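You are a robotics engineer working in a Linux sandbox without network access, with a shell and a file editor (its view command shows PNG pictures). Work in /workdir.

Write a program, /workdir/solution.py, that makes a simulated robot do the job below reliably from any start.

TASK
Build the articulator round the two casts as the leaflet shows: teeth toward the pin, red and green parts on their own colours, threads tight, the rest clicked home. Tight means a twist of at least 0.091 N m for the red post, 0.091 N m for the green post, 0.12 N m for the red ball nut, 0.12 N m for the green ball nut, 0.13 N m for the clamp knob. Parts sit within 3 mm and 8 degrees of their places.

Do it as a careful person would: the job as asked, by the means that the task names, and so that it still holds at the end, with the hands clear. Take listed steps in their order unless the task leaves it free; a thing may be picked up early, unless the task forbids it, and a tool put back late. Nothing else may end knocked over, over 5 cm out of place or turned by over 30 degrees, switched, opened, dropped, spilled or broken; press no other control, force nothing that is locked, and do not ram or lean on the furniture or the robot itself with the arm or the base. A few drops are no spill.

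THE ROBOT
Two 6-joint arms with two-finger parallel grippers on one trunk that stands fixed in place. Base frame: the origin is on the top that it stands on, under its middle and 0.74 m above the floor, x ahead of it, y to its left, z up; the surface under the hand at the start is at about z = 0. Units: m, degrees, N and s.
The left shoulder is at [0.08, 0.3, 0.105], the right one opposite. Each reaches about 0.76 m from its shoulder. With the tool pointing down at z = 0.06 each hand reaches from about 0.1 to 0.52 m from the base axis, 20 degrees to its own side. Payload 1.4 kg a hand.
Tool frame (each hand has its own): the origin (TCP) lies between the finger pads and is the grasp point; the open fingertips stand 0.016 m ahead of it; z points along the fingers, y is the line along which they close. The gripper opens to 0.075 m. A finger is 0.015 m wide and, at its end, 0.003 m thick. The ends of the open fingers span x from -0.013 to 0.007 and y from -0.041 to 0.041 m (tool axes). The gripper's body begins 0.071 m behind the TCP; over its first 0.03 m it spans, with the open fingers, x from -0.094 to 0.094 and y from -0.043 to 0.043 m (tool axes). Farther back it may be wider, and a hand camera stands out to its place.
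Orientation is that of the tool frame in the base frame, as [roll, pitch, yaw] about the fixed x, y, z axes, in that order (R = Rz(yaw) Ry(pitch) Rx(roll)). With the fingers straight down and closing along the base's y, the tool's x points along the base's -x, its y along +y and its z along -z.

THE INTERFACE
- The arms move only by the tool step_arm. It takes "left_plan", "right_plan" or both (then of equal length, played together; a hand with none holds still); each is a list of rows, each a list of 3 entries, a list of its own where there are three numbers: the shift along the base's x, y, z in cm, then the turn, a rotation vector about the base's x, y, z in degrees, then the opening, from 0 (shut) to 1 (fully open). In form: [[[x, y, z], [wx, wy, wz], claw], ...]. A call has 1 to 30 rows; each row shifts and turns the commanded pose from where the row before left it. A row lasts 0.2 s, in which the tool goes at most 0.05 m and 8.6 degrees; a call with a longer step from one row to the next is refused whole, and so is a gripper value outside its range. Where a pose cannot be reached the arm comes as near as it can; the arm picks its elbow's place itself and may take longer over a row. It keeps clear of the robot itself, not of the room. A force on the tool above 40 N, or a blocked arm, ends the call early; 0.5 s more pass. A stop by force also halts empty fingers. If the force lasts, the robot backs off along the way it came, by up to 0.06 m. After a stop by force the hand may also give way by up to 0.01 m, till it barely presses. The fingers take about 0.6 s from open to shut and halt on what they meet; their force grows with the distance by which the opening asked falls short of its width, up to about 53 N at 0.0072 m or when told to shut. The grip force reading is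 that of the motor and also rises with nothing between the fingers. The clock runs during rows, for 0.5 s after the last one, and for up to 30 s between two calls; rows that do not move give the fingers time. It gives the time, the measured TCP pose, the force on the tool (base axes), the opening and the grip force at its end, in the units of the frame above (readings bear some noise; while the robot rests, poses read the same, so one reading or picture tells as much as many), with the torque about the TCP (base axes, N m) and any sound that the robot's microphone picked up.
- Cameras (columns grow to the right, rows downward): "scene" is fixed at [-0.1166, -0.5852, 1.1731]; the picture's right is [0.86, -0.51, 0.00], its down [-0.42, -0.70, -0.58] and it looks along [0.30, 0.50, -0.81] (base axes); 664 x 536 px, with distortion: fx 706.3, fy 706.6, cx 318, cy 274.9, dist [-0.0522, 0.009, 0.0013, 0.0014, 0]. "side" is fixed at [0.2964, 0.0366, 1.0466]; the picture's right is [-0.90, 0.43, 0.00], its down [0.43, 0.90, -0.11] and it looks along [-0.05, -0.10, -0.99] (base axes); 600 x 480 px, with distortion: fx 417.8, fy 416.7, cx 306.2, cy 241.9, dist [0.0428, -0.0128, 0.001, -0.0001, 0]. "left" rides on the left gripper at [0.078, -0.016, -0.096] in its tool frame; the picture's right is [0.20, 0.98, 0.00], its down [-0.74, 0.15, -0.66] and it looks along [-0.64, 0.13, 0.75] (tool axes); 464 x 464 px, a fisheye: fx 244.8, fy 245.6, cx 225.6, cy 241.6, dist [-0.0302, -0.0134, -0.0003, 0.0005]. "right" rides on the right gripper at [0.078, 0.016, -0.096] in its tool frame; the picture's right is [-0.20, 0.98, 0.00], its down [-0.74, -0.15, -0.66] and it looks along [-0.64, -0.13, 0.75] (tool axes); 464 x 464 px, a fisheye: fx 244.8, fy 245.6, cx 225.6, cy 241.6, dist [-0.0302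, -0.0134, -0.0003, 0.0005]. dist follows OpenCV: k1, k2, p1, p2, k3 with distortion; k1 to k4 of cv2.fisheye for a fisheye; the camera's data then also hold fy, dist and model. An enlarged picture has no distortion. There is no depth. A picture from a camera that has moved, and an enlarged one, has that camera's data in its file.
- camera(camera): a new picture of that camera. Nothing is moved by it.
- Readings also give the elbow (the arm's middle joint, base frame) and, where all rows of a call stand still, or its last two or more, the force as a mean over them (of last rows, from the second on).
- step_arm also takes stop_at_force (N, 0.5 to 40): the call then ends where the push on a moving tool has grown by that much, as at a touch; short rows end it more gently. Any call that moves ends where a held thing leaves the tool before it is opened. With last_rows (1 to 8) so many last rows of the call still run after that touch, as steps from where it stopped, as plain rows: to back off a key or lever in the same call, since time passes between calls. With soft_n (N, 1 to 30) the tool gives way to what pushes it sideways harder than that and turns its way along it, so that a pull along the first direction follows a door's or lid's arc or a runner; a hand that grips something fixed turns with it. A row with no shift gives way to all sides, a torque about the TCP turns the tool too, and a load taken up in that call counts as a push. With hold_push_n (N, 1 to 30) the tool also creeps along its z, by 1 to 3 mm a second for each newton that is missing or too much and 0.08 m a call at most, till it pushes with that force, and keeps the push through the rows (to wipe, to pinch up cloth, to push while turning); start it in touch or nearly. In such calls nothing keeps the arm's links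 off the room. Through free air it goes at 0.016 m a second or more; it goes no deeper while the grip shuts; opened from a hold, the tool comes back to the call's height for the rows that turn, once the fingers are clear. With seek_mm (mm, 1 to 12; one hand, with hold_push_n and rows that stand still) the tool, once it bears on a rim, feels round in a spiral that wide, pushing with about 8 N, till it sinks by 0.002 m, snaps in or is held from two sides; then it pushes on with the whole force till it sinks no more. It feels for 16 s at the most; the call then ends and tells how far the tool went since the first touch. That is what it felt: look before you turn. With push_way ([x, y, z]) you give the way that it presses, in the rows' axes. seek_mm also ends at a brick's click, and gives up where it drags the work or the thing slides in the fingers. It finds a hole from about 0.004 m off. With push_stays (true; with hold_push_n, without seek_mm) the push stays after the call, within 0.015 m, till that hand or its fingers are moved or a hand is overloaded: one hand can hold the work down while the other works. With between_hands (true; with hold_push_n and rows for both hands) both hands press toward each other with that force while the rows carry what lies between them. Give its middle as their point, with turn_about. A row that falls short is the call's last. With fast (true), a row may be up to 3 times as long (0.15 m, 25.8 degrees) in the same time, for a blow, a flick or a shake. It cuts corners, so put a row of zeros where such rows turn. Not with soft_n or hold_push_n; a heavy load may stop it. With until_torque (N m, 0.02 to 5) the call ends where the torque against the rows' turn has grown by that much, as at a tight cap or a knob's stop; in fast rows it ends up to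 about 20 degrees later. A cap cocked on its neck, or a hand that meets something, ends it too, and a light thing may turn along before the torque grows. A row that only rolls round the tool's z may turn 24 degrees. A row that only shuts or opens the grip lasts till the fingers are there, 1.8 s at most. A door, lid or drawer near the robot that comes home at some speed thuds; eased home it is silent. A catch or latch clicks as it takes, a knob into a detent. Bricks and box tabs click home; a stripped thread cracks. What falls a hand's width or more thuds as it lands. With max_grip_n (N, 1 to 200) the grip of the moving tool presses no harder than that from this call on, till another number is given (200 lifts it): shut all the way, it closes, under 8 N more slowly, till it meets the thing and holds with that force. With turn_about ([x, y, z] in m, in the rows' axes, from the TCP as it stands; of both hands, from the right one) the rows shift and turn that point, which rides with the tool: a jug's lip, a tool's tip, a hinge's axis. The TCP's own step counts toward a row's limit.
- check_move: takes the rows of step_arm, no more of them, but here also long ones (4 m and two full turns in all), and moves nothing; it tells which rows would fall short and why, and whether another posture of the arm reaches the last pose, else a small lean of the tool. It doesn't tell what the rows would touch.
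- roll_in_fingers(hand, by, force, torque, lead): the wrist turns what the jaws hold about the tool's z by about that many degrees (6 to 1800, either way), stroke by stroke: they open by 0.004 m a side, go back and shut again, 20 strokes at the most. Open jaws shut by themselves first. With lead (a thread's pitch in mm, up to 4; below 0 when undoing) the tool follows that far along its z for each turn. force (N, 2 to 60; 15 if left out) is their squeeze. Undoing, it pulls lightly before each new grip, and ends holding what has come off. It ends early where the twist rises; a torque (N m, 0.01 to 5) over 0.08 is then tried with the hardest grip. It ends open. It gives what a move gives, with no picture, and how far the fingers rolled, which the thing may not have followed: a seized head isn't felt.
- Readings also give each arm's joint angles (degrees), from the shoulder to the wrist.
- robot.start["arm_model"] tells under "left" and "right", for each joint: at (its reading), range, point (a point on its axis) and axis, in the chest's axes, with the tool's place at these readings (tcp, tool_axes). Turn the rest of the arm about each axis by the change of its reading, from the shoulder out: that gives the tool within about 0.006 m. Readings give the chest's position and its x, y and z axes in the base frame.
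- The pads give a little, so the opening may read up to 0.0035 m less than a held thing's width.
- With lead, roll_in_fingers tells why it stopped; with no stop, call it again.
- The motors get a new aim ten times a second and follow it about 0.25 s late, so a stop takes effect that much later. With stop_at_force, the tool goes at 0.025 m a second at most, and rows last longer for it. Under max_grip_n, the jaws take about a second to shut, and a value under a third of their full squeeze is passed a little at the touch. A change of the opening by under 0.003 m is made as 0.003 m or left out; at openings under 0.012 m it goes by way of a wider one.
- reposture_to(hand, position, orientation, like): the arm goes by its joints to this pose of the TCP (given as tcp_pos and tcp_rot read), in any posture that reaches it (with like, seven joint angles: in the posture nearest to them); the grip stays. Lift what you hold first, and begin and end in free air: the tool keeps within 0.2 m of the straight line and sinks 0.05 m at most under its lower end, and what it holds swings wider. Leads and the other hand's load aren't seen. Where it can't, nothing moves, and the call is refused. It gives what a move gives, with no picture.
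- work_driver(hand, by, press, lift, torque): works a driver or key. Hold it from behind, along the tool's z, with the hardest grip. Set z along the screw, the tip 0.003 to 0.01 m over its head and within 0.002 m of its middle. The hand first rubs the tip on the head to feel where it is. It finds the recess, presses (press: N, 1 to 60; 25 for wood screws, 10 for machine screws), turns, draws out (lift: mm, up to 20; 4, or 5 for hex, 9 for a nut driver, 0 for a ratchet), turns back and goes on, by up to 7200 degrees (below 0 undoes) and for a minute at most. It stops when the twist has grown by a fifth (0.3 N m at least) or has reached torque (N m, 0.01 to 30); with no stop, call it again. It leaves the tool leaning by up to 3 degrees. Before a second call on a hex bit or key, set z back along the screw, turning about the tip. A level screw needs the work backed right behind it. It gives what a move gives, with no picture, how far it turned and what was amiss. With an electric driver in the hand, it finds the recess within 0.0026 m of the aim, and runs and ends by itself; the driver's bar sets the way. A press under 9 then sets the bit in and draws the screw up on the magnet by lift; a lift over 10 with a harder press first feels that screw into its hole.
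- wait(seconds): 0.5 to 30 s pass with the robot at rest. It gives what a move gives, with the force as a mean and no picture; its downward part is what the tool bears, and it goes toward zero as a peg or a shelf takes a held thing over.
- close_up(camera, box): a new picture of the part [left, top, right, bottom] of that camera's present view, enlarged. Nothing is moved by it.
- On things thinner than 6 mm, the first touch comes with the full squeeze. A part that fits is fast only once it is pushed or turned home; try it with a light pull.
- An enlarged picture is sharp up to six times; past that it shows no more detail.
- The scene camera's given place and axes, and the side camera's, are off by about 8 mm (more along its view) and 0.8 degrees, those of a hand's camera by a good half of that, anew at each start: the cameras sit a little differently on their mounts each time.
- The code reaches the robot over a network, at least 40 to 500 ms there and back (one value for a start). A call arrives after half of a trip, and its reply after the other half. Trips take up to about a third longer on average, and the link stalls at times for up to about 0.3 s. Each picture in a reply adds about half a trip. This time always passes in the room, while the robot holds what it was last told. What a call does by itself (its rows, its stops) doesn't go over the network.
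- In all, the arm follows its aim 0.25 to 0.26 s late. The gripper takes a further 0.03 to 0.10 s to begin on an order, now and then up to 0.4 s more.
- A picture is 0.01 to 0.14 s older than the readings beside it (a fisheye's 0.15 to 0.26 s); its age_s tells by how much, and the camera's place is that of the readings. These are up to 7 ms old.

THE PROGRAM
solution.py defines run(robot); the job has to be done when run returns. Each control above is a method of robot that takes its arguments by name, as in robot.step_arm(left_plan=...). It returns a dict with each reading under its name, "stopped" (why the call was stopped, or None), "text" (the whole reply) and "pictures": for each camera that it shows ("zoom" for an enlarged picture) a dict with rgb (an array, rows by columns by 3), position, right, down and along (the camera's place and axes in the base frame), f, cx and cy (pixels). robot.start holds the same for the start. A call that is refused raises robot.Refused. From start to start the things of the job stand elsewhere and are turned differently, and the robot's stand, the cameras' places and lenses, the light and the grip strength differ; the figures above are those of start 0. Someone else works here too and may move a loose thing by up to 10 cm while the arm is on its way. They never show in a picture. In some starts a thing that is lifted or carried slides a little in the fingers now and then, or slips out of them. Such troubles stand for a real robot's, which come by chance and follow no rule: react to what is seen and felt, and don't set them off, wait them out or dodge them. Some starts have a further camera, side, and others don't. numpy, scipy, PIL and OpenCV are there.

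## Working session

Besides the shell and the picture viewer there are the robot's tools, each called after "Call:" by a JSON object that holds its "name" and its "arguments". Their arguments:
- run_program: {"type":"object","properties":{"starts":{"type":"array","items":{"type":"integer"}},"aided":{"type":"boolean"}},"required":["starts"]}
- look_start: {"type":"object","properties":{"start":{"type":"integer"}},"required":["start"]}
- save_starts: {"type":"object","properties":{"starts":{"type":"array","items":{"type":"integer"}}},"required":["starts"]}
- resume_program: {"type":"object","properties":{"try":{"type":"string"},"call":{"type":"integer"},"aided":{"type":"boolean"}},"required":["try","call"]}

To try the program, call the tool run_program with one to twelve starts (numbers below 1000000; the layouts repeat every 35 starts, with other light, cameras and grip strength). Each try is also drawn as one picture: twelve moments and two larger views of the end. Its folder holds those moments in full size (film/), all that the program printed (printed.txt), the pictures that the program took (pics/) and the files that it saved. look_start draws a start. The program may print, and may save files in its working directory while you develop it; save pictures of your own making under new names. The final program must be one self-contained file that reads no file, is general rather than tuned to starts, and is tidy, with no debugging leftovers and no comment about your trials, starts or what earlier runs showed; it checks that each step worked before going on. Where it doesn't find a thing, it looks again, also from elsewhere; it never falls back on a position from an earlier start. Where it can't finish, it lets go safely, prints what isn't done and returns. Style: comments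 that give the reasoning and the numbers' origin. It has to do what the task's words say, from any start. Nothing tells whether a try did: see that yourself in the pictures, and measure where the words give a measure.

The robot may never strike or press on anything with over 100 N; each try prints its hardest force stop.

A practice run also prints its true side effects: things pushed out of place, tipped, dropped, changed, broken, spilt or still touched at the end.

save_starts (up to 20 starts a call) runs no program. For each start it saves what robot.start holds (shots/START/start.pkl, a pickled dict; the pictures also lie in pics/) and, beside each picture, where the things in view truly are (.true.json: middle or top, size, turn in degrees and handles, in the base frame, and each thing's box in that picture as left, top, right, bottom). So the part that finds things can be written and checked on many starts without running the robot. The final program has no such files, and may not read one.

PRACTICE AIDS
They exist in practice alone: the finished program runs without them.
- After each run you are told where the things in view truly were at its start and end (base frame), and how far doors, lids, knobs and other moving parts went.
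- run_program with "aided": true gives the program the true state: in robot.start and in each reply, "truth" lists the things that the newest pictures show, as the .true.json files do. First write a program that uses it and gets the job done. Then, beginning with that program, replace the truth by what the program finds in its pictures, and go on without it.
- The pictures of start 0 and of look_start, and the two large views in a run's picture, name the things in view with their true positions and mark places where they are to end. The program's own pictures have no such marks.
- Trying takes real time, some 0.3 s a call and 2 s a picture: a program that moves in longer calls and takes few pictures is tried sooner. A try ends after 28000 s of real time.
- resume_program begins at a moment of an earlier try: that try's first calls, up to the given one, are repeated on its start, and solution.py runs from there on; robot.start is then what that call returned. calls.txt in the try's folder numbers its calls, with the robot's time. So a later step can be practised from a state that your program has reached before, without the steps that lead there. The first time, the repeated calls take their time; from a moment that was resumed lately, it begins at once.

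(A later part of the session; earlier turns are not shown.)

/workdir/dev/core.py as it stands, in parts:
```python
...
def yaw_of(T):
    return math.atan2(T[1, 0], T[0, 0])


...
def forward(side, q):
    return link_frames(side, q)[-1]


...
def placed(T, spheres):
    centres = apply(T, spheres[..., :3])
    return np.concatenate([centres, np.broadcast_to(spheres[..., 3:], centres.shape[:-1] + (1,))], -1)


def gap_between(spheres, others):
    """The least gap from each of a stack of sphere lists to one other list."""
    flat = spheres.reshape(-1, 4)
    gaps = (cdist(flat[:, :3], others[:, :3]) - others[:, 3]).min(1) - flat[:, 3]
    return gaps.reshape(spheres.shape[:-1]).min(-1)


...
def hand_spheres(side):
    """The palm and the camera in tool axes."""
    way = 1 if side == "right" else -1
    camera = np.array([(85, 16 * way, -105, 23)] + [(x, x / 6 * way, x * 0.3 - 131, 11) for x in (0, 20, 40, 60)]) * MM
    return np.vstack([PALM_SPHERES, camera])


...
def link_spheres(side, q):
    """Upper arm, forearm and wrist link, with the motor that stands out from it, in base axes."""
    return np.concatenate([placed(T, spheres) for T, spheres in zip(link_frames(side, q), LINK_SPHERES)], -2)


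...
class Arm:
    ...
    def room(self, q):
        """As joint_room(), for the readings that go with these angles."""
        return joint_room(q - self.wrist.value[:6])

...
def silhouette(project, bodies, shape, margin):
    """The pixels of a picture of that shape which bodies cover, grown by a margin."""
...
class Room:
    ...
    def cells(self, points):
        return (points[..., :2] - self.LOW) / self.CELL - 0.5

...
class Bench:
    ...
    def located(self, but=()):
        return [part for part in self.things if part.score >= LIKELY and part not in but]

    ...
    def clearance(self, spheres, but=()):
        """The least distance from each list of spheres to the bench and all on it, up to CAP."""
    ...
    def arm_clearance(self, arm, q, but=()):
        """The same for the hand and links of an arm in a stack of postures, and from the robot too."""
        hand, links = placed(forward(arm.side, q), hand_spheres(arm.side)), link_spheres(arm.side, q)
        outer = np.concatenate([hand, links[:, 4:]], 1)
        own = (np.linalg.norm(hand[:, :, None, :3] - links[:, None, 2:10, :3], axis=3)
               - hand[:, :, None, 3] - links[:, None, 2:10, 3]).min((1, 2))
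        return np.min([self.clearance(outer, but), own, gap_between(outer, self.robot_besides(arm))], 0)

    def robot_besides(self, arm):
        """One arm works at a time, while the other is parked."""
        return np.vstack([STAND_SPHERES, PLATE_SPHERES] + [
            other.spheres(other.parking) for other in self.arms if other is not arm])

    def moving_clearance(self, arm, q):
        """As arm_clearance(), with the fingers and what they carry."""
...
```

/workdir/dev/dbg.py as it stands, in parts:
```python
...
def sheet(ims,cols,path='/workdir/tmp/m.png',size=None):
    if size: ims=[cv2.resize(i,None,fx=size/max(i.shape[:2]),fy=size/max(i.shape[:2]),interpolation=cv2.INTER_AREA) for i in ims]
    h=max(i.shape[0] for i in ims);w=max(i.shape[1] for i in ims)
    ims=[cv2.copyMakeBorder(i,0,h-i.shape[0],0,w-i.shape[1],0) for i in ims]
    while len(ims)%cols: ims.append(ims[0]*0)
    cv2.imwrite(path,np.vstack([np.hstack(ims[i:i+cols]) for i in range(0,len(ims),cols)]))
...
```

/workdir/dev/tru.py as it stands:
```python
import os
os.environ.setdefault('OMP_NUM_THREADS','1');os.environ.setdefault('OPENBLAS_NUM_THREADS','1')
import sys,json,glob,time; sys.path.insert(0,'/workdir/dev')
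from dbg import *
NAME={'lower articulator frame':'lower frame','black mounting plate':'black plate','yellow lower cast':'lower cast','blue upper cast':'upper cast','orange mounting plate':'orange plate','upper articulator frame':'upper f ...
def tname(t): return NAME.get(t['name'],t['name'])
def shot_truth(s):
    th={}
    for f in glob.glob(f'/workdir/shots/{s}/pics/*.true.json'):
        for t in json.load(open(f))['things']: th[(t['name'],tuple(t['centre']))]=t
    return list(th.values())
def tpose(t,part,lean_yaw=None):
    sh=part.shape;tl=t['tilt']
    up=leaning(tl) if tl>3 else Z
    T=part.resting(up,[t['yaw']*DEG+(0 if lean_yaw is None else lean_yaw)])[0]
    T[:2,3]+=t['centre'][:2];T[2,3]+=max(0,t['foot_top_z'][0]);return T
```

Call:
{"name": "run_program", "arguments": {"starts": [20,0], "aided": true}}

```text
start 20: the program ran to its end; ended at 522 s after 424 calls; force stops 0; side effects: none; picture: runs/018_start20/film.png
truly, at the start (base frame, m): lower articulator frame middle [0.218, -0.023, 0.014], turned -98.0 degrees; black mounting plate middle [0.148, 0.153, 0.007], turned 148.0 degrees; yellow lower cast middle [-0.014, 0.152, 0.017], turned -15.0 degrees; blue upper cast middle [0.24, -0.185, 0.021], turned 109.0 degrees; orange mounting plate middle [0.054, -0.137, 0.015], turned 156.0 degrees; cross bar middle [0.405, -0.06, 0.004], turned -12.0 degrees; upper articulator frame middle [0.337, 0.158, 0.01], turned -6.0 degrees; guide pin middle [0.364, -0.304, 0.061], turned -90.0 degrees; pin table middle [0.393, -0.031, 0.005], turned -119.0 degrees; red post middle [0.364, -0.136, 0.05], turned -90.0 degrees; green post middle [0.364, -0.178, 0.05], turned -90.0 degrees; red ball nut middle [0.459, -0.264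, 0.009], turned 139.0 degrees; green ball nut middle [0.436, -0.171, 0.009], turned -177.0 degrees; clamp knob middle [0.151, -0.251, 0.007], turned 129.0 degrees; joint cap middle [0.238, -0.259, 0.006], turned 161.0 degrees; joint cap middle [0.406, -0.101, 0.006], turned 59.0 degrees
truly, at the end (base frame, m): lower articulator frame middle [0.214, -0.002, 0.014], turned -113.0 degrees; black mounting plate middle [0.148, 0.153, 0.007], turned 148.0 degrees; yellow lower cast middle [-0.014, 0.152, 0.017], turned -15.0 degrees; blue upper cast middle [0.24, -0.185, 0.021], turned 109.0 degrees; orange mounting plate middle [0.054, -0.137, 0.015], turned 156.0 degrees; cross bar middle [0.405, -0.06, 0.004], turned -12.0 degrees; upper articulator frame middle [0.337, 0.158, 0.01], turned -6.0 degrees; guide pin middle [0.364, -0.304, 0.061], turned -90.0 degrees; pin table middle [0.393, -0.031, 0.005], turned -119.0 degrees; red post middle [0.289, 0.02, 0.056], turned 163.0 degrees; green post middle [0.364, -0.178, 0.05], turned -90.0 degrees; red ball nut middle [0.459, -0.264, 0.009], turned 139.0 degrees; green ball nut middle [0.436, -0.171, 0.009], turned -177.0 degrees; clamp knob middle [0.151, -0.251, 0.007], turned 129.0 degrees; joint cap middle [0.238, -0.259, 0.006], turned 161.0 degrees; joint cap middle [0.406, -0.101, 0.006], turned 59.0 degrees
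FAIL green post  "/workdir/dev/core.py", line 1927, in travel
    self.go(arm, plan_route(self.bench, arm, q))
                 ~~~~~~~~~~^^^^^^^^^^^^^^^^^^^^
  File "/workdir/dev/core.py", line 1856, in plan_route
    raise Setback("there is no free way for the arm")
core.Setback: there is no free way for the arm

start 0: the program ran to its end; ended at 979 s after 707 calls; force stops 0; side effects: ar bar is still touched; picture: runs/018_start0/film.png
truly, at the start (base frame, m): lower articulator frame middle [0.3, 0.13, 0.014], turned -90.0 degrees; black mounting plate middle [0.155, 0.236, 0.007], turned 43.0 degrees; yellow lower cast middle [0.26, 0.365, 0.017], turned 82.0 degrees; blue upper cast middle [0.12, -0.125, 0.021], turned -12.0 degrees; orange mounting plate middle [0.259, -0.059, 0.015], turned 162.0 degrees; cross bar middle [0.45, 0.133, 0.004], turned -153.0 degrees; upper articulator frame middle [0.392, 0.321, 0.01], turned -89.0 degrees; guide pin middle [0.387, -0.166, 0.061], turned -88.0 degrees; pin table middle [0.461, 0.216, 0.005], turned 112.0 degrees; red post middle [0.381, 0.002, 0.05], turned -88.0 degrees; green post middle [0.382, -0.04, 0.05], turned -88.0 degrees; red ball nut middle [0.416, 0.155, 0.009], turned -72.0 degrees; green ball nut middle [0.452, -0.232, 0.009], turned -77.0 degrees; clamp knob middle [0.266, 0.02, 0.007], turned 85.0 degrees; joint cap middle [0.311, -0.153, 0.011], turned -154.0 degrees; joint cap middle [0.155, 0.01, 0.006], turned 154.0 degrees
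truly, at the end (base frame, m): lower articulator frame middle [0.302, 0.13, 0.014], turned -88.0 degrees; black mounting plate middle [0.155, 0.236, 0.007], turned 43.0 degrees; yellow lower cast middle [0.26, 0.365, 0.017], turned 82.0 degrees; blue upper cast middle [0.12, -0.125, 0.021], turned -12.0 degrees; orange mounting plate middle [0.259, -0.059, 0.015], turned 162.0 degrees; cross bar middle [0.448, 0.135, 0.033], turned -148.0 degrees; upper articulator frame middle [0.392, 0.321, 0.01], turned -89.0 degrees; guide pin middle [0.387, -0.168, 0.061], turned -89.0 degrees; pin table middle [0.461, 0.216, 0.005], turned 112.0 degrees; red post middle [0.362, 0.182, 0.056], turned -135.0 degrees; green post middle [0.365, 0.082, 0.059], turned -38.0 degrees; red ball nut middle [0.416, 0.155, 0.009], turned -72.0 degrees; green ball nut middle [0.452, -0.232, 0.009], turned -77.0 degrees; clamp knob middle [0.266, 0.02, 0.007], turned 85.0 degrees; joint cap middle [0.31, -0.153, 0.011], turned -151.0 degrees; joint cap middle [0.155, 0.01, 0.006], turned 154.0 degrees
FAIL cross bar  "/workdir/dev/core.py", line 1927, in travel
    self.go(arm, plan_route(self.bench, arm, q))
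                 ~~~~~~~~~~^^^^^^^^^^^^^^^^^^^^
  File "/workdir/dev/core.py", line 1856, in plan_route
    raise Setback("there is no free way for the arm")
core.Setback: there is no free way for the arm
```

```bash
cd /workdir; grep -v admit runs/018_start20/log.txt | cut -c1-230 | head -150
```

```text
 183.2 SURVEY off [-6.3 -1.4 0.7] rack 0.65; lower frame 0.60; upper frame 0.68; cross bar 0.55; lower cast 0.50; upper cast 0.53; orange plate 0.45; black plate 0.44; guide pin 0.51; red post 0.75; green post 0.55; support pin 0.
 183.2 CHECKPOINT 01 call 149 cpu 83
 183.2 ===== red post
 183.2 plan red post right final=True tilt 15>16 take[0.0 -4.4 33.6] q[ 39  32  83  76  10 -44]>[ 44  40  68  81 -12  54] 1.2s
 193.2 travel = right p[355.4 -140.0 117.5] F[-5.4 -6.4 -2.4] Mz-0.08 w25.7
 193.2 see#1 ri red post 0.61 su1.3 d[-1.4 -2.0 0.7] 1.2 
 193.2 pick red post
 195.7   see#2 ri red post 0.57 su0.6 d[0.7 -0.5 -0.4] 0.1 
 199.6   creep = [-0.2 0.0 -0.4]
 199.6   see#3 ri red post 0.57 su0.6 d[-0.0 0.4 0.8] 1.6 
 199.6  close_in = J2 0.97 rest [0.1 0.1 -0.1] tilt 0.3 p[354.3 -142.7 62.9] F[-1.8 0.0 0.1] Mz0.00 w25.7
 201.4  sink = p[352.8 -143.4 56.8] F[-6.2 -5.6 -1.3] Mz-0.01 w25.7
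 202.3  grasp = p[352.8 -143.4 56.9] F[-6.5 -5.4 0.5] Mz-0.01 w14.5
 204.1  see#4 ri red post 0.57 su0.2 d[-0.3 -0.3 -0.0] 0.5 
 204.1 mate red post
 208.8  travel = right p[282.6 14.4 99.9] F[-8.4 -8.8 -2.9] Mz0.08 w14.5
 208.8  see#5 ri red post 0.56 su0.6 d[0.1 0.1 0.1] 0.1 
 208.8  see#6 ri red post 0.48 su0.2 d[-0.1 0.0 0.1] 0.0 
 208.8  see#7 ri lower frame 0.58 su1.6 d[-5.9 0.3 0.5] 0.3 
 211.0  see#8 ri red post 0.60 su0.1 d[-0.0 0.0 -0.0] 0.2 
 211.0  see#9 ri lower frame 0.57 su1.4 d[-1.2 -2.1 0.6] 0.5 
 211.0  see#10 sc red post 0.82 su2.5 d[4.3 0.6 -0.4] 5.3 
 211.0  see#11 sc lower frame 0.74 su1.0 d[-0.0 -0.6 0.0] 0.1 
 211.0  see#12 si red post 0.62 su1.3 d[0.1 0.3 0.1] 1.4 
 211.0  see#13 si lower frame 0.57 su3.9 d[0.6 -1.0 0.2] 0.8 
 212.9   see#14 ri red post 0.57 su0.1 d[-0.0 0.0 0.0] 0.2 
 212.9   see#15 ri lower frame 0.59 su0.9 d[-0.7 0.5 -0.5] 0.1 
 218.8   creep = [-0.5 -0.3 -0.0]
 218.8   see#16 ri red post 0.61 su0.1 d[-0.0 0.0 0.0] 0.1 
 218.8   see#17 ri lower frame 0.57 su0.9 d[0.0 -1.1 0.2] 0.3 
 221.7   creep = [0.3 0.1 -0.1]
 221.7   see#18 ri red post 0.61 su0.1 d[-0.0 0.0 0.0] 0.1 
 221.7   see#19 ri lower frame 0.57 su0.7 d[-0.8 0.0 0.4] 0.1 
 227.6   creep = [0.0 -0.1 -0.1]
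 227.6   see#20 ri red post 0.62 su0.1 d[-0.0 0.0 0.0] 0.1 
 227.6   see#21 ri lower frame 0.58 su0.6 d[-0.4 -0.2 0.3] 0.1 
 229.6   creep = [0.1 -0.1 -0.0]
 229.6   see#22 ri red post 0.62 su0.1 d[-0.0 0.0 0.0] 0.1 
 229.6   see#23 ri lower frame 0.58 su0.3 d[-0.1 -0.1 0.2] 0.1 
 229.6  close_in = J2 0.39 rest [-0.3 0.0 0.1] tilt 0.7 p[279.7 12.1 75.8] F[-0.6 -0.1 0.3] Mz-0.05 w14.5
 231.8  sink = p[279.9 12.5 66.5] F[-4.9 -4.6 2.1] Mz-0.09 w14.5
 231.8   see#24 ri red post 0.61 su0.5 d[-0.3 0.2 0.1] 0.3 
 231.8   see#25 ri lower frame 0.59 su0.7 d[0.1 -0.1 -0.7] 0.3 
 231.8  TRUE red post rel [-50.1 56.6 60.0] yaw -84 tilt 0 z [20.0 99.0] frame [218.0 -23.0] -98.0
 231.8  height_over_seat = 5.0 off [-1.0 0.2]
 234.8  send = p[280.7 12.6 65.8] F[-2.5 -4.2 6.9] Mz-0.06 w14.5
 236.2  send = p[278.8 12.4 68.5] F[-2.6 -3.0 -1.3] Mz-0.07 w14.5
 237.0 press = False p[278.8 12.4 68.5] F[0.1 0.2 -0.1] Mz-0.11 w14.5
 240.7 see#26 ri red post 0.52 su0.8 d[2.0 -0.3 0.5] 0.3 
 240.7 see#27 ri lower frame 0.43 su1.0 d[0.6 -0.6 0.5] 0.2 
 240.7 TRUE red post rel [-50.1 56.6 60.0] yaw -83 tilt 0 z [20.0 99.0] frame [218.0 -23.0] -98.0
 240.7 settle red post seen [-50.4 55.4 21.8] tilt 1.2
 240.7 TRUE red post rel [-50.1 56.6 60.0] yaw -83 tilt 0 z [20.0 99.0] frame [218.0 -23.0] -98.0
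 240.7 tighten red post
 246.7  travel = right p[281.7 14.7 120.7] F[2.9 2.0 -2.6] Mz-0.08 w30.6
 246.7  see#28 ri red post 0.59 su1.5 d[1.4 1.3 1.6] 0.9 
 246.7  see#29 ri lower frame 0.63 su1.0 d[0.4 -0.3 -0.9] 0.5 
 249.1   see#30 ri red post 0.59 su0.7 d[-1.1 -0.7 -0.9] 0.1 
 249.1   see#31 ri lower frame 0.70 su1.0 d[-0.0 0.4 -0.8] 0.1 
 254.9   creep = [0.2 -0.4 -0.2]
 254.9   see#32 ri red post 0.61 su0.6 d[1.4 -0.7 0.2] 0.4 
 254.9   see#33 ri lower frame 0.72 su0.8 d[0.2 -0.1 -0.6] 0.3 
 254.9  close_in = J2 1.11 rest [0.0 0.5 -0.2] tilt 0.5 p[279.3 13.3 76.2] F[-0.3 0.5 0.2] Mz0.01 w30.6
 256.9  sink = p[278.7 12.5 70.8] F[-3.2 -5.3 -0.2] Mz0.00 w30.6
 265.5  follow = p[280.8 12.4 69.7] F[6.8 5.8 7.9] Mz0.15 w14.5
 271.6   see#34 ri red post 0.56 su0.6 d[-0.2 0.4 0.9] 0.2 
 271.6   see#35 ri lower frame 0.70 su0.5 d[0.2 0.2 -0.1] 0.1 
 273.0   see#36 ri red post 0.53 su0.4 d[0.2 0.5 0.3] 0.1 
 273.0   see#37 ri lower frame 0.71 su0.5 d[0.1 0.3 -0.2] 0.1 
 274.4   see#38 ri red post 0.58 su0.4 d[0.1 0.8 -0.1] 0.2 
 274.4   see#39 ri lower frame 0.73 su0.5 d[-0.1 0.2 -0.1] 0.1 
 275.8   see#40 ri red post 0.60 su0.5 d[0.6 -0.5 0.3] 0.3 
 275.8   see#41 ri lower frame 0.74 su0.7 d[0.2 -0.2 -0.3] 0.2 
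 277.2   see#42 ri red post 0.62 su0.1 d[-0.1 0.2 0.1] 0.1 
 277.2   see#43 ri lower frame 0.74 su0.3 d[0.0 0.1 -0.2] 0.0 
 277.2  close_in = J2 -0.12 rest [-1.1 -0.7 0.2] tilt 0.9 p[279.8 14.1 68.3] F[6.2 9.3 2.5] Mz-0.08 w30.6
 278.8  sink = p[279.7 13.1 68.1] F[0.3 1.7 -0.1] Mz-0.03 w30.6
 285.4  follow = p[281.6 12.0 66.4] F[6.5 5.9 7.2] Mz0.12 w15.0
 291.4   see#44 ri red post 0.55 su0.4 d[0.6 -0.2 0.5] 0.2 
 291.4   see#45 ri lower frame 0.73 su0.4 d[0.0 0.3 -0.1] 0.1 
 293.0   see#46 ri red post 0.57 su0.4 d[-0.1 0.5 -0.2] 0.1 
 293.0   see#47 ri lower frame 0.72 su0.4 d[-0.1 0.3 -0.1] 0.2 
 294.4   see#48 ri red post 0.55 su0.3 d[0.4 -0.0 0.3] 0.1 
 294.4   see#49 ri lower frame 0.74 su0.6 d[0.1 -0.0 -0.2] 0.1 
 294.4  close_in = J2 -0.35 rest [-0.4 0.3 -0.1] tilt 1.3 p[279.3 12.7 67.0] F[4.9 9.1 1.3] Mz0.06 w30.8
 296.0  sink = p[278.9 11.8 66.9] F[0.2 -0.1 -2.6] Mz0.00 w30.8
 302.9  follow = p[280.5 12.9 65.6] F[6.6 4.6 7.3] Mz0.15 w15.0
 309.1   see#50 ri red post 0.49 su0.5 d[0.7 0.4 0.4] 0.2 
 309.1   see#51 ri lower frame 0.74 su0.6 d[0.1 0.1 0.1] 0.1 
 310.4   see#52 ri red post 0.52 su0.3 d[0.2 0.3 0.3] 0.1 
 310.4   see#53 ri lower frame 0.72 su0.4 d[0.1 -0.0 -0.1] 0.1 
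 311.9   see#54 ri red post 0.55 su0.3 d[0.0 0.5 0.3] 0.1 
 311.9   see#55 ri lower frame 0.74 su0.6 d[-0.1 0.4 -0.1] 0.3 
 313.3   see#56 ri red post 0.54 su0.3 d[0.2 0.3 -0.1] 0.1 
 313.3   see#57 ri lower frame 0.74 su0.3 d[0.0 -0.1 -0.2] 0.1 
 314.7   see#58 ri red post 0.54 su0.2 d[0.1 -0.3 -0.0] 0.1 
 314.7   see#59 ri lower frame 0.75 su0.2 d[0.0 0.1 -0.1] 0.0 
 314.7  close_in = J2 -0.50 rest [-1.0 0.7 -0.4] tilt 1.2 p[280.0 12.3 66.0] F[5.0 7.3 0.7] Mz0.06 w30.8
 316.2  sink = p[280.2 10.8 65.9] F[-1.9 -2.5 -2.7] Mz0.01 w30.8
 322.8  follow = p[280.7 12.7 66.0] F[6.2 4.5 7.0] Mz0.10 w15.0
 328.9   see#60 ri red post 0.57 su0.4 d[0.5 -0.3 0.6] 0.2 
 328.9   see#61 ri lower frame 0.73 su0.4 d[0.1 0.2 -0.0] 0.1 
 330.3   see#62 ri red post 0.59 su0.2 d[0.4 0.2 -0.1] 0.1 
 330.3   see#63 ri lower frame 0.74 su0.2 d[0.1 0.1 -0.1] 0.1 
 331.7   see#64 ri red post 0.59 su0.2 d[0.1 0.2 0.1] 0.1 
 331.7   see#65 ri lower frame 0.74 su0.2 d[0.0 0.1 -0.1] 0.0 
 333.1   see#66 ri red post 0.57 su0.1 d[0.1 -0.0 0.1] 0.0 
 333.1   see#67 ri lower frame 0.75 su0.2 d[0.1 0.0 -0.1] 0.1 
 334.5   see#68 ri red post 0.59 su0.2 d[0.1 0.2 0.0] 0.1 
 334.5   see#69 ri lower frame 0.77 su0.3 d[0.0 0.1 -0.2] 0.0 
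 334.5  close_in = J2 -0.15 rest [-0.9 -0.6 0.1] tilt 0.9 p[280.4 13.7 67.6] F[4.1 5.7 0.5] Mz-0.01 w30.8
 336.1  sink = p[279.9 12.7 67.5] F[0.6 0.3 -0.3] Mz0.00 w30.8
 342.3  follow = p[282.2 12.1 66.1] F[7.0 5.6 7.2] Mz0.09 w15.0
 348.4   see#70 ri red post 0.56 su0.5 d[0.6 0.5 0.4] 0.1 
 348.4   see#71 ri lower frame 0.73 su0.7 d[0.0 0.3 0.1] 0.2 
 349.8   see#72 ri red post 0.65 su0.3 d[-0.1 -0.8 -0.1] 0.2 
 349.8   see#73 ri lower frame 0.75 su0.3 d[0.1 -0.1 -0.0] 0.2 
 351.2   see#74 ri red post 0.57 su0.4 d[0.3 0.5 -0.1] 0.1 
 351.2   see#75 ri lower frame 0.75 su0.3 d[0.1 0.0 -0.1] 0.0 
 352.6   see#76 ri red post 0.59 su0.1 d[0.0 0.0 0.1] 0.0 
 352.6   see#77 ri lower frame 0.74 su0.3 d[0.0 0.1 -0.1] 0.0 
 353.9   see#78 ri red post 0.59 su0.1 d[0.1 0.0 0.1] 0.0 
 353.9   see#79 ri lower frame 0.73 su0.3 d[0.1 -0.0 -0.1] 0.1 
 353.9  close_in = J2 -0.55 rest [-1.1 -0.1 -0.1] tilt 1.2 p[280.6 12.8 64.9] F[6.3 10.4 1.1] Mz-0.01 w30.8
 355.7  sink = p[280.5 12.5 65.5] F[-0.7 -1.5 -2.4] Mz-0.01 w30.8
 362.3  follow = p[282.5 11.7 63.8] F[6.3 4.9 6.8] Mz0.10 w14.7
 368.4   see#80 ri red post 0.60 su0.3 d[-0.1 -0.6 0.1] 0.1 
 368.4   see#81 ri lower frame 0.73 su0.2 d[0.1 -0.1 0.0] 0.1 
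 369.8   see#82 ri red post 0.57 su0.6 d[0.7 0.7 -0.2] 0.1 
 369.8   see#83 ri lower frame 0.76 su0.3 d[-0.1 0.3 -0.2] 0.2 
 369.8  close_in = J2 -0.45 rest [-0.5 0.2 -0.1] tilt 1.2 p[280.3 12.7 65.3] F[6.8 9.5 1.7] Mz0.07 w30.8
 371.4  sink = p[279.6 11.6 65.3] F[-1.4 -4.2 -3.3] Mz0.01 w30.8
 377.9  follow = p[282.2 11.9 64.6] F[6.2 5.6 6.6] Mz0.11 w14.5
 384.1   see#84 ri red post 0.61 su0.3 d[0.5 -0.2 -0.1] 0.1 
 384.1   see#85 ri lower frame 0.74 su0.4 d[0.0 0.1 0.1] 0.0 
 385.4   see#86 ri red post 0.61 su0.2 d[0.2 0.0 0.1] 0.0 
 385.4   see#87 ri lower frame 0.73 su0.2 d[0.1 -0.0 -0.0] 0.1 
 386.9   see#88 ri red post 0.62 su0.2 d[0.1 -0.1 0.1] 0.1 
 386.9   see#89 ri lower frame 0.73 su0.2 d[0.0 -0.1 -0.0] 0.1 
 388.3   see#90 ri red post 0.62 su0.2 d[-0.2 0.1 0.2] 0.1 
 388.3   see#91 ri lower frame 0.75 su0.2 d[-0.0 0.0 0.0] 0.0 
 389.7   see#92 ri red post 0.62 su0.1 d[0.1 0.2 -0.0] 0.0 
 389.7   see#93 ri lower frame 0.73 su0.2 d[-0.0 0.1 -0.0] 0.1 
 389.7  close_in = J2 -0.73 rest [-1.8 -0.9 0.2] tilt 1.3 p[281.6 13.5 63.0] F[5.0 8.1 0.7] Mz-0.01 w30.6
 391.5  sink = p[282.2 14.0 64.5] F[-0.8 -1.4 -2.5] Mz-0.01 w30.6
 398.2  follow = p[283.8 11.5 63.3] F[6.8 5.3 6.7] Mz0.16 w15.0
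 404.3   see#94 ri red post 0.56 su0.4 d[0.7 0.1 -0.2] 0.1 
 404.3   see#95 ri lower frame 0.73 su0.3 d[-0.1 0.3 0.0] 0.2 
 405.7   see#96 ri red post 0.58 su0.3 d[-0.0 0.2 0.0] 0.1 
 405.7   see#97 ri lower frame 0.73 su0.2 d[-0.0 0.0 0.0] 0.0 
```

```bash
cd /workdir; grep -h SURVEY runs/018*/log.txt; grep -h "follow =\|>>\|TRUE\|=====" runs/018_start20/log.txt | cut -c1-200 | tail -15; echo; grep -h "follow =\|>>\|TRUE\|=====\|plan\|height" runs/018_start0/log.txt | cut -c1-170 | awk '/follow/{printf "%s ",$(NF-1); next} {print}'
cat > dev/ov.py <<'E'
import sys,cv2,numpy as np
from dbg import sheet
run=sys.argv[1];n=[int(x) for x in sys.argv[2:]]
sheet([cv2.imread(f'/workdir/runs/{run}/ov/{i:04d}.jpg') for i in n],min(len(n),3 if len(n)<7 else 4),size=464 if len(n)<7 else 350)
E
cd dev; python3 ov.py 018_start20 6 10 13 22 23 34
```

```text
 193.2 SURVEY off [-16.6 -1.3 6.5] rack 0.37; lower frame 0.29; upper frame 0.65; cross bar 0.32; lower cast 0.23; upper cast 0.59 WRONG; orange plate 0.36 WRONG; black plate 0.55; guide pin 0.57; red post 0.39; green post 0.35; support pin 0.35; red ball nut 0.46 WRONG; green ball nut 0.54; pin table 0.27; clamp knob 0.36; joint cap 0.30 WRONG; joint cap 0.51 WRONG
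 183.2 SURVEY off [-6.3 -1.4 0.7] rack 0.65; lower frame 0.60; upper frame 0.68; cross bar 0.55; lower cast 0.50; upper cast 0.53; orange plate 0.45; black plate 0.44; guide pin 0.51; red post 0.75; green post 0.55; support pin 0.57; red ball nut 0.67; green ball nut 0.70; pin table 0.60; clamp knob 0.77; joint cap 0.77; joint cap 0.70
 302.9  follow = p[280.5 12.9 65.6] F[6.6 4.6 7.3] Mz0.15 w15.0
 322.8  follow = p[280.7 12.7 66.0] F[6.2 4.5 7.0] Mz0.10 w15.0
 342.3  follow = p[282.2 12.1 66.1] F[7.0 5.6 7.2] Mz0.09 w15.0
 362.3  follow = p[282.5 11.7 63.8] F[6.3 4.9 6.8] Mz0.10 w14.7
 377.9  follow = p[282.2 11.9 64.6] F[6.2 5.6 6.6] Mz0.11 w14.5
 398.2  follow = p[283.8 11.5 63.3] F[6.8 5.3 6.7] Mz0.16 w15.0
 418.1  follow = p[283.8 11.8 63.5] F[4.2 2.6 6.5] Mz0.16 w15.0
 438.3  follow = p[284.8 11.7 63.2] F[6.6 4.5 7.2] Mz0.13 w15.0
 458.4  follow = p[285.7 11.4 62.9] F[6.7 4.9 7.4] Mz0.11 w15.0
 478.4  follow = p[285.4 11.5 62.9] F[7.1 4.9 7.8] Mz0.10 w15.0
 500.0  follow = p[283.4 11.9 61.7] F[7.2 5.9 7.5] Mz0.21 w14.7
 517.3    >> stopped in row 5 (right hand): the torque grew by the amount asked; the commanded pose is now the measured one
 517.3  follow = p[283.2 17.6 63.1] F[4.7 7.5 4.8] Mz-0.24 w14.7
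 522.1 TRUE red post rel [-49.6 55.4 56.0] yaw -84 tilt 0 z [16.0 95.0] frame [214.0 -2.0] -113.0
 522.1 ===== green post

 193.2 ===== red post
 193.2 plan red post left final=True tilt 17>15 take[-2.2 -3.8 33.6] q[-32  36  76  69  17 -91]>[-15  29  85  79   7 -31] 1.0s
 203.8 plan red post left final=True tilt 15>15 take[-1.3 -4.2 33.6] q[-34  38  71  73  15 -82]>[-17  31  82  81   5 -23] 0.9s
 258.6  TRUE red post rel [-50.0 57.0 60.0] yaw -49 tilt 0 z [20.0 99.0] frame [300.0 130.0] -90.0
 258.6  height_over_seat = 7.6 off [-0.9 -0.1]
 270.4 TRUE red post rel [-51.1 56.1 60.0] yaw -48 tilt 0 z [20.0 99.0] frame [300.0 130.0] -91.0
 270.4 TRUE red post rel [-51.1 56.1 60.0] yaw -48 tilt 0 z [20.0 99.0] frame [300.0 130.0] -91.0
Mz0.14 Mz0.15 Mz0.11 Mz0.09 Mz0.13 Mz0.15 Mz0.12 Mz0.10 Mz0.10 Mz0.13 Mz0.14 Mz0.11 Mz0.12  747.3    >> stopped in row 13 (left hand): the torque grew by the amount asked; the commanded pose is now the measured one
Mz-0.24  753.1 TRUE red post rel [-49.9 55.9 56.0] yaw -47 tilt 0 z [16.0 95.0] frame [301.0 132.0] -89.0
 753.1 ===== green post
 753.1 plan green post left final=True tilt 8>8 take[-1.1 -1.9 33.1] q[-40  42  64  74   8 -99]>[-32  35  73  79   3 -30] 1.0s
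 760.4 plan green post left final=True tilt 8>8 take[-1.1 -1.9 33.1] q[-40  40  66  73   7 -98]>[-32  34  74  78   4 -33] 1.0s
 838.5  TRUE green post rel [50.2 56.3 60.0] yaw -38 tilt 0 z [20.0 99.0] frame [301.0 131.0] -88.0
 838.5  height_over_seat = 4.5 off [-1.4 -1.0]
 849.8 TRUE green post rel [50.1 55.3 60.0] yaw -38 tilt 0 z [20.0 99.0] frame [302.0 130.0] -88.0
 849.8 TRUE green post rel [50.1 55.3 60.0] yaw -38 tilt 0 z [20.0 99.0] frame [302.0 130.0] -88.0
Mz0.12 Mz0.10  940.1    >> stopped in row 7 (left hand): the torque grew by the amount asked; the commanded pose is now the measured one
Mz-0.11  944.8 TRUE green post rel [50.2 56.3 59.0] yaw 50 tilt 0 z [19.0 98.0] frame [302.0 130.0] -88.0
 944.8 ===== cross bar
 944.8 plan cross bar left final=False tilt 1>0 take[-0.0 -0.0 3.9] q[-20  39  75  66  -1 -47]>[ 35  30  91  59   0 -55] 1.1s
    self.go(arm, plan_route(self.bench, arm, q))
  File "/workdir/dev/core.py", line 1856, in plan_route
```

View /workdir/tmp/m.png

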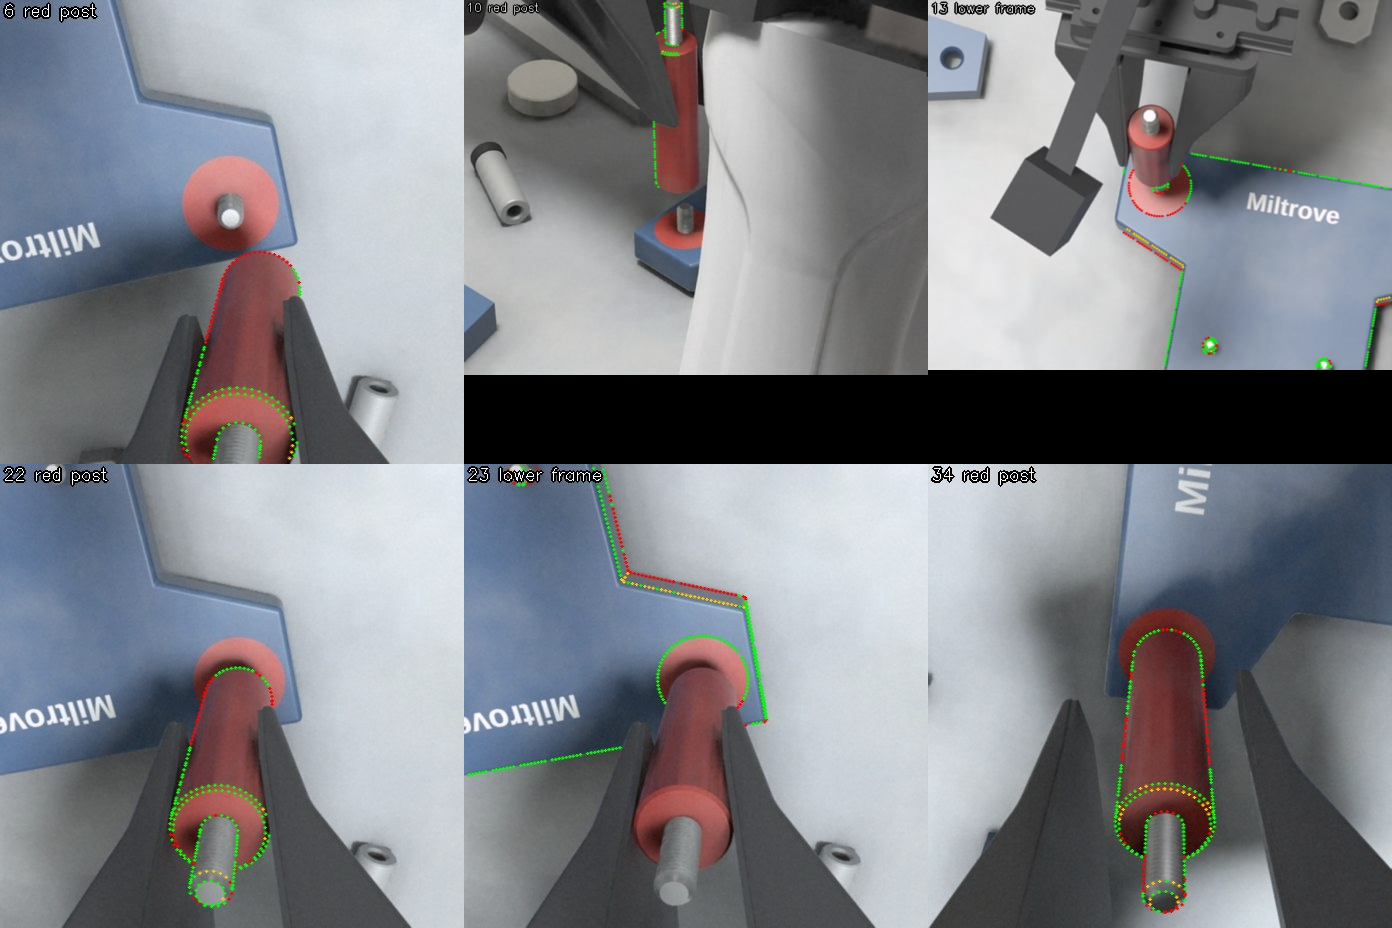

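```bash
cd /workdir; grep admit runs/018_start0/log.txt | cut -c14- | awk '{printf "%s; ",$0} END{print ""}' | cut -c1-3000; cd dev; python3 - <<'E'
from har import *
job,c,n=pickle.loads(zlib.decompress(open('/workdir/runs/018_start20/ck_02.pkl','rb').read()))
B=job.bench;a=B.arms[1];print(c,a.wrist.q/DEG,B.frame.T[:3,3],yaw_of(B.frame.T)/DEG)
for arm in B.arms:
    q=arm.wrist.q[None];print(arm.side,B.moving_clearance(arm,q),B.arm_clearance(arm,q),B.moving_clearance(arm,arm.parking[None]))
    hand, links = placed(forward(arm.side, q), hand_spheres(arm.side)), link_spheres(arm.side, q)
    print(B.clearance(hand),B.clearance(links[:,4:]),gap_between(hand,B.robot_besides(arm)),gap_between(links[:,4:],B.robot_besides(arm)))
    print(arm.wrist.value/DEG)
h=B.room.heights;im=cv2.applyColorMap((h/.25*255).clip(0,255).astype(np.uint8),cv2.COLORMAP_TURBO);im[h==0]=200
im[silhouette(lambda p:B.room.cells(p)[:,::-1],B.located(),h.shape,0)]=(255,255,255);cv2.imwrite('/workdir/tmp/m.png',cv2.resize(im[::-1,::-1],None,fx=2,fy=2))
E
```

```text
side upper cast 0.70 at [129.1 -120.6 8.8]; side orange plate 0.66 at [264.8 -57.3 15.7]; side clamp knob 0.63 at [272.0 31.6 13.4]; side joint cap 0.78 at [160.8 20.0 5.6]; side joint cap 0.55 at [317.1 -146.0 5.5]; side joint cap 0.66 at [315.8 -144.5 10.3]; side lower frame 0.49 at [307.1 143.6 15.6]; side rack 0.64 at [363.4 -72.5 22.0]; side red post 0.57 at [384.6 12.8 51.8]; side support pin 0.50 at [481.3 -59.4 6.7]; side support pin 0.54 at [482.7 -56.7 6.5]; side lower frame 0.60 at [302.1 140.5 22.5]; side cross bar 0.89 at [453.5 142.4 1.8]; side green post 0.34 at [384.9 -32.4 52.1]; side red ball nut 0.54 at [418.6 164.2 10.7]; side black plate 0.78 at [156.5 244.7 10.1]; side upper frame 0.69 at [396.3 327.7 15.6]; side lower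 cast 0.36 at [263.2 370.4 20.2]; side pin table 0.71 at [463.9 223.8 5.6]; side guide pin 0.33 at [389.5 -163.8 51.3]; side green ball nut 0.65 at [454.5 -228.2 8.9]; side lower cast 0.52 at [260.9 376.0 13.7]; scene guide pin 0.38 at [402.1 -148.4 61.7]; scene green post 0.54 at [399.5 -21.0 52.7]; scene clamp knob 0.57 at [286.6 42.5 6.7]; scene upper frame 0.64 at [419.6 348.3 13.4]; scene cross bar 0.37 at [473.7 154.9 6.4]; scene cross bar 0.56 at [474.0 157.8 4.2]; scene lower cast 0.42 at [284.9 394.8 16.6]; left upper frame 0.65 at [381.9 326.6 11.6]; left red ball nut 0.60 at [405.6 160.6 8.6]; left cross bar 0.77 at [433.6 132.9 8.1]; right red ball nut 0.45 at [490.2 -581.4 9.9]; right red ball nut 0.46 at [507.6 -610.5 6.6]; right green ball nut 0.54 at [435.8 -233.9 9.2]; right support pin 0.58 at [463.9 -70.2 6.5]; right rack 0.34 at [347.8 -90.6 25.6]; right guide pin 0.57 at [382.1 -173.9 67.3]; right red post 0.75 at [366.2 -6.2 55.3]; right green post 0.67 at [371.9 -45.9 52.8]; right support pin 0.44 at [466.6 -76.2 7.6]; right support pin 0.51 at [468.9 -72.6 6.5]; right orange plate 0.71 at [253.2 -76.9 16.9]; right clamp knob 0.57 at [253.1 -1.4 12.4]; right clamp knob 0.72 at [256.4 2.7 7.1]; right joint cap 0.53 at [144.3 -14.3 11.2]; right joint cap 0.59 at [144.8 -14.4 11.1]; right joint cap 0.51 at [311.1 -170.0 10.7]; right upper cast 0.59 at [140.4 -144.7 29.0]; right support pin 0.35 at [49.3 3.4 6.4]; 
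424 [ 59.01  29.79  68.91  76.6    3.42 -26.91] [ 0.22 -0.03 -0.  ] -100.68580178036424
left [-0.05] [-0.05] [-0.05]
[-0.02] [-0.05] [0.15] [0.08]
[-2.1   0.93 -0.6  -0.14 -1.6   4.21  0.    0.   -0.   -0.01 -0.07  0.02  0.04  0.29  0.35]
right [-0.01] [-0.01] [-0.05]
[0.02] [-0.01] [0.18] [0.1]
[-0.81  1.2  -0.83  3.97  1.42 -2.25 -0.07 -0.02  0.1   0.13 -0.06  0.01  0.02  0.38  0.82]
```

View /workdir/tmp/m.png

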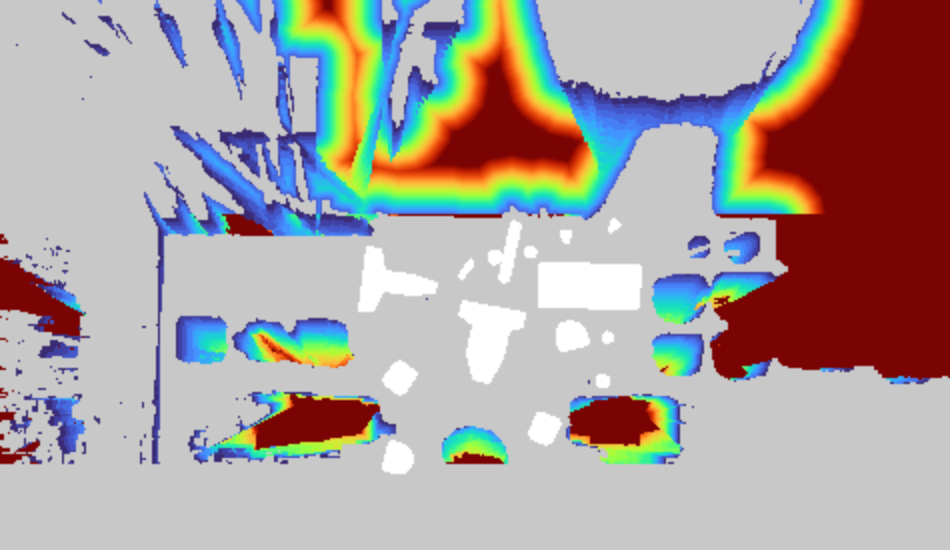

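```bash
cd /workdir; ls runs/018_start0/pics | head -12; ls runs/018_start0/pics | wc -l; cat runs/018_start0/pics/00[3]*.json | head -30 | tr -d '\n ' | cut -c1-700; echo; head -12 runs/018_start0/calls.txt | cut -c1-160; du -sh runs/018_start0
```

```text
000_left.json
000_left.png
000_right.json
000_right.png
000_scene.json
000_scene.png
000_side.json
000_side.png
001_zoom.json
001_zoom.png
004_zoom.json
004_zoom.png
526

1 0.4 s close_up
2 5.9 s step_arm
3 6.2 s close_up
4 11.5 s step_arm
5 11.7 s camera
6 12.3 s close_up
7 14.2 s close_up
8 15.6 s close_up
9 17.3 s close_up
10 18.7 s close_up
11 19.6 s close_up
12 20.5 s close_up
110M	runs/018_start0cat: 'runs/018_start0/pics/00[3]*.json': No such file or directory
```

```bash
cd /workdir; cat runs/018_start0/pics/006_zoom.json | tr -d '\n ' | cut -c1-500; echo; ls runs/018_start0/pics | grep png | head -110 | tr '\n' ' ' | sed 's/.png//g' | cut -c1-900; ls runs/018_start0 | head -20 | tr '\n' ' '
```

```text
000_left 000_right 000_scene 000_side 001_zoom 004_zoom 007_side 008_zoom 009_zoom 010_zoom 011_zoom 013_zoom 014_zoom 015_zoom 016_zoom 017_zoom 019_zoom 020_zoom 021_zoom 022_zoom 023_zoom 024_zoom 025_zoom 026_zoom 028_zoom 029_zoom 030_zoom 031_zoom 032_zoom 033_zoom 034_zoom 035_zoom 036_zoom 037_zoom 039_zoom 040_scene 041_zoom 042_zoom 043_zoom 044_zoom 045_zoom 046_zoom 047_zoom 049_zoom 050_zoom 051_zoom 052_zoom 053_zoom 054_zoom 055_zoom 056_zoom 058_zoom 059_zoom 060_zoom 061_zoom 062_zoom 063_zoom 064_zoom 065_zoom 067_zoom 068_zoom 069_zoom 071_zoom 072_left 075_zoom 076_left 078_zoom 079_left 082_zoom 083_left 085_zoom 086_left 089_zoom 090_left 093_zoom 094_left 096_zoom 097_left 100_zoom 101_left 103_zoom 104_left 107_zoom 108_left 111_zoom 112_left 114_zoom 115_left 118_zoom 119_left 122_zoom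 123_left 127_zoom 128_right 130_zoom 131_right 134_zoom 135_right 138_zoom 139
calls.txt ck_01.pkl ck_02.pkl ck_03.pkl film film.png log.txt ov pics printed.txt solution.py cat: runs/018_start0/pics/006_zoom.json: No such file or directory
```

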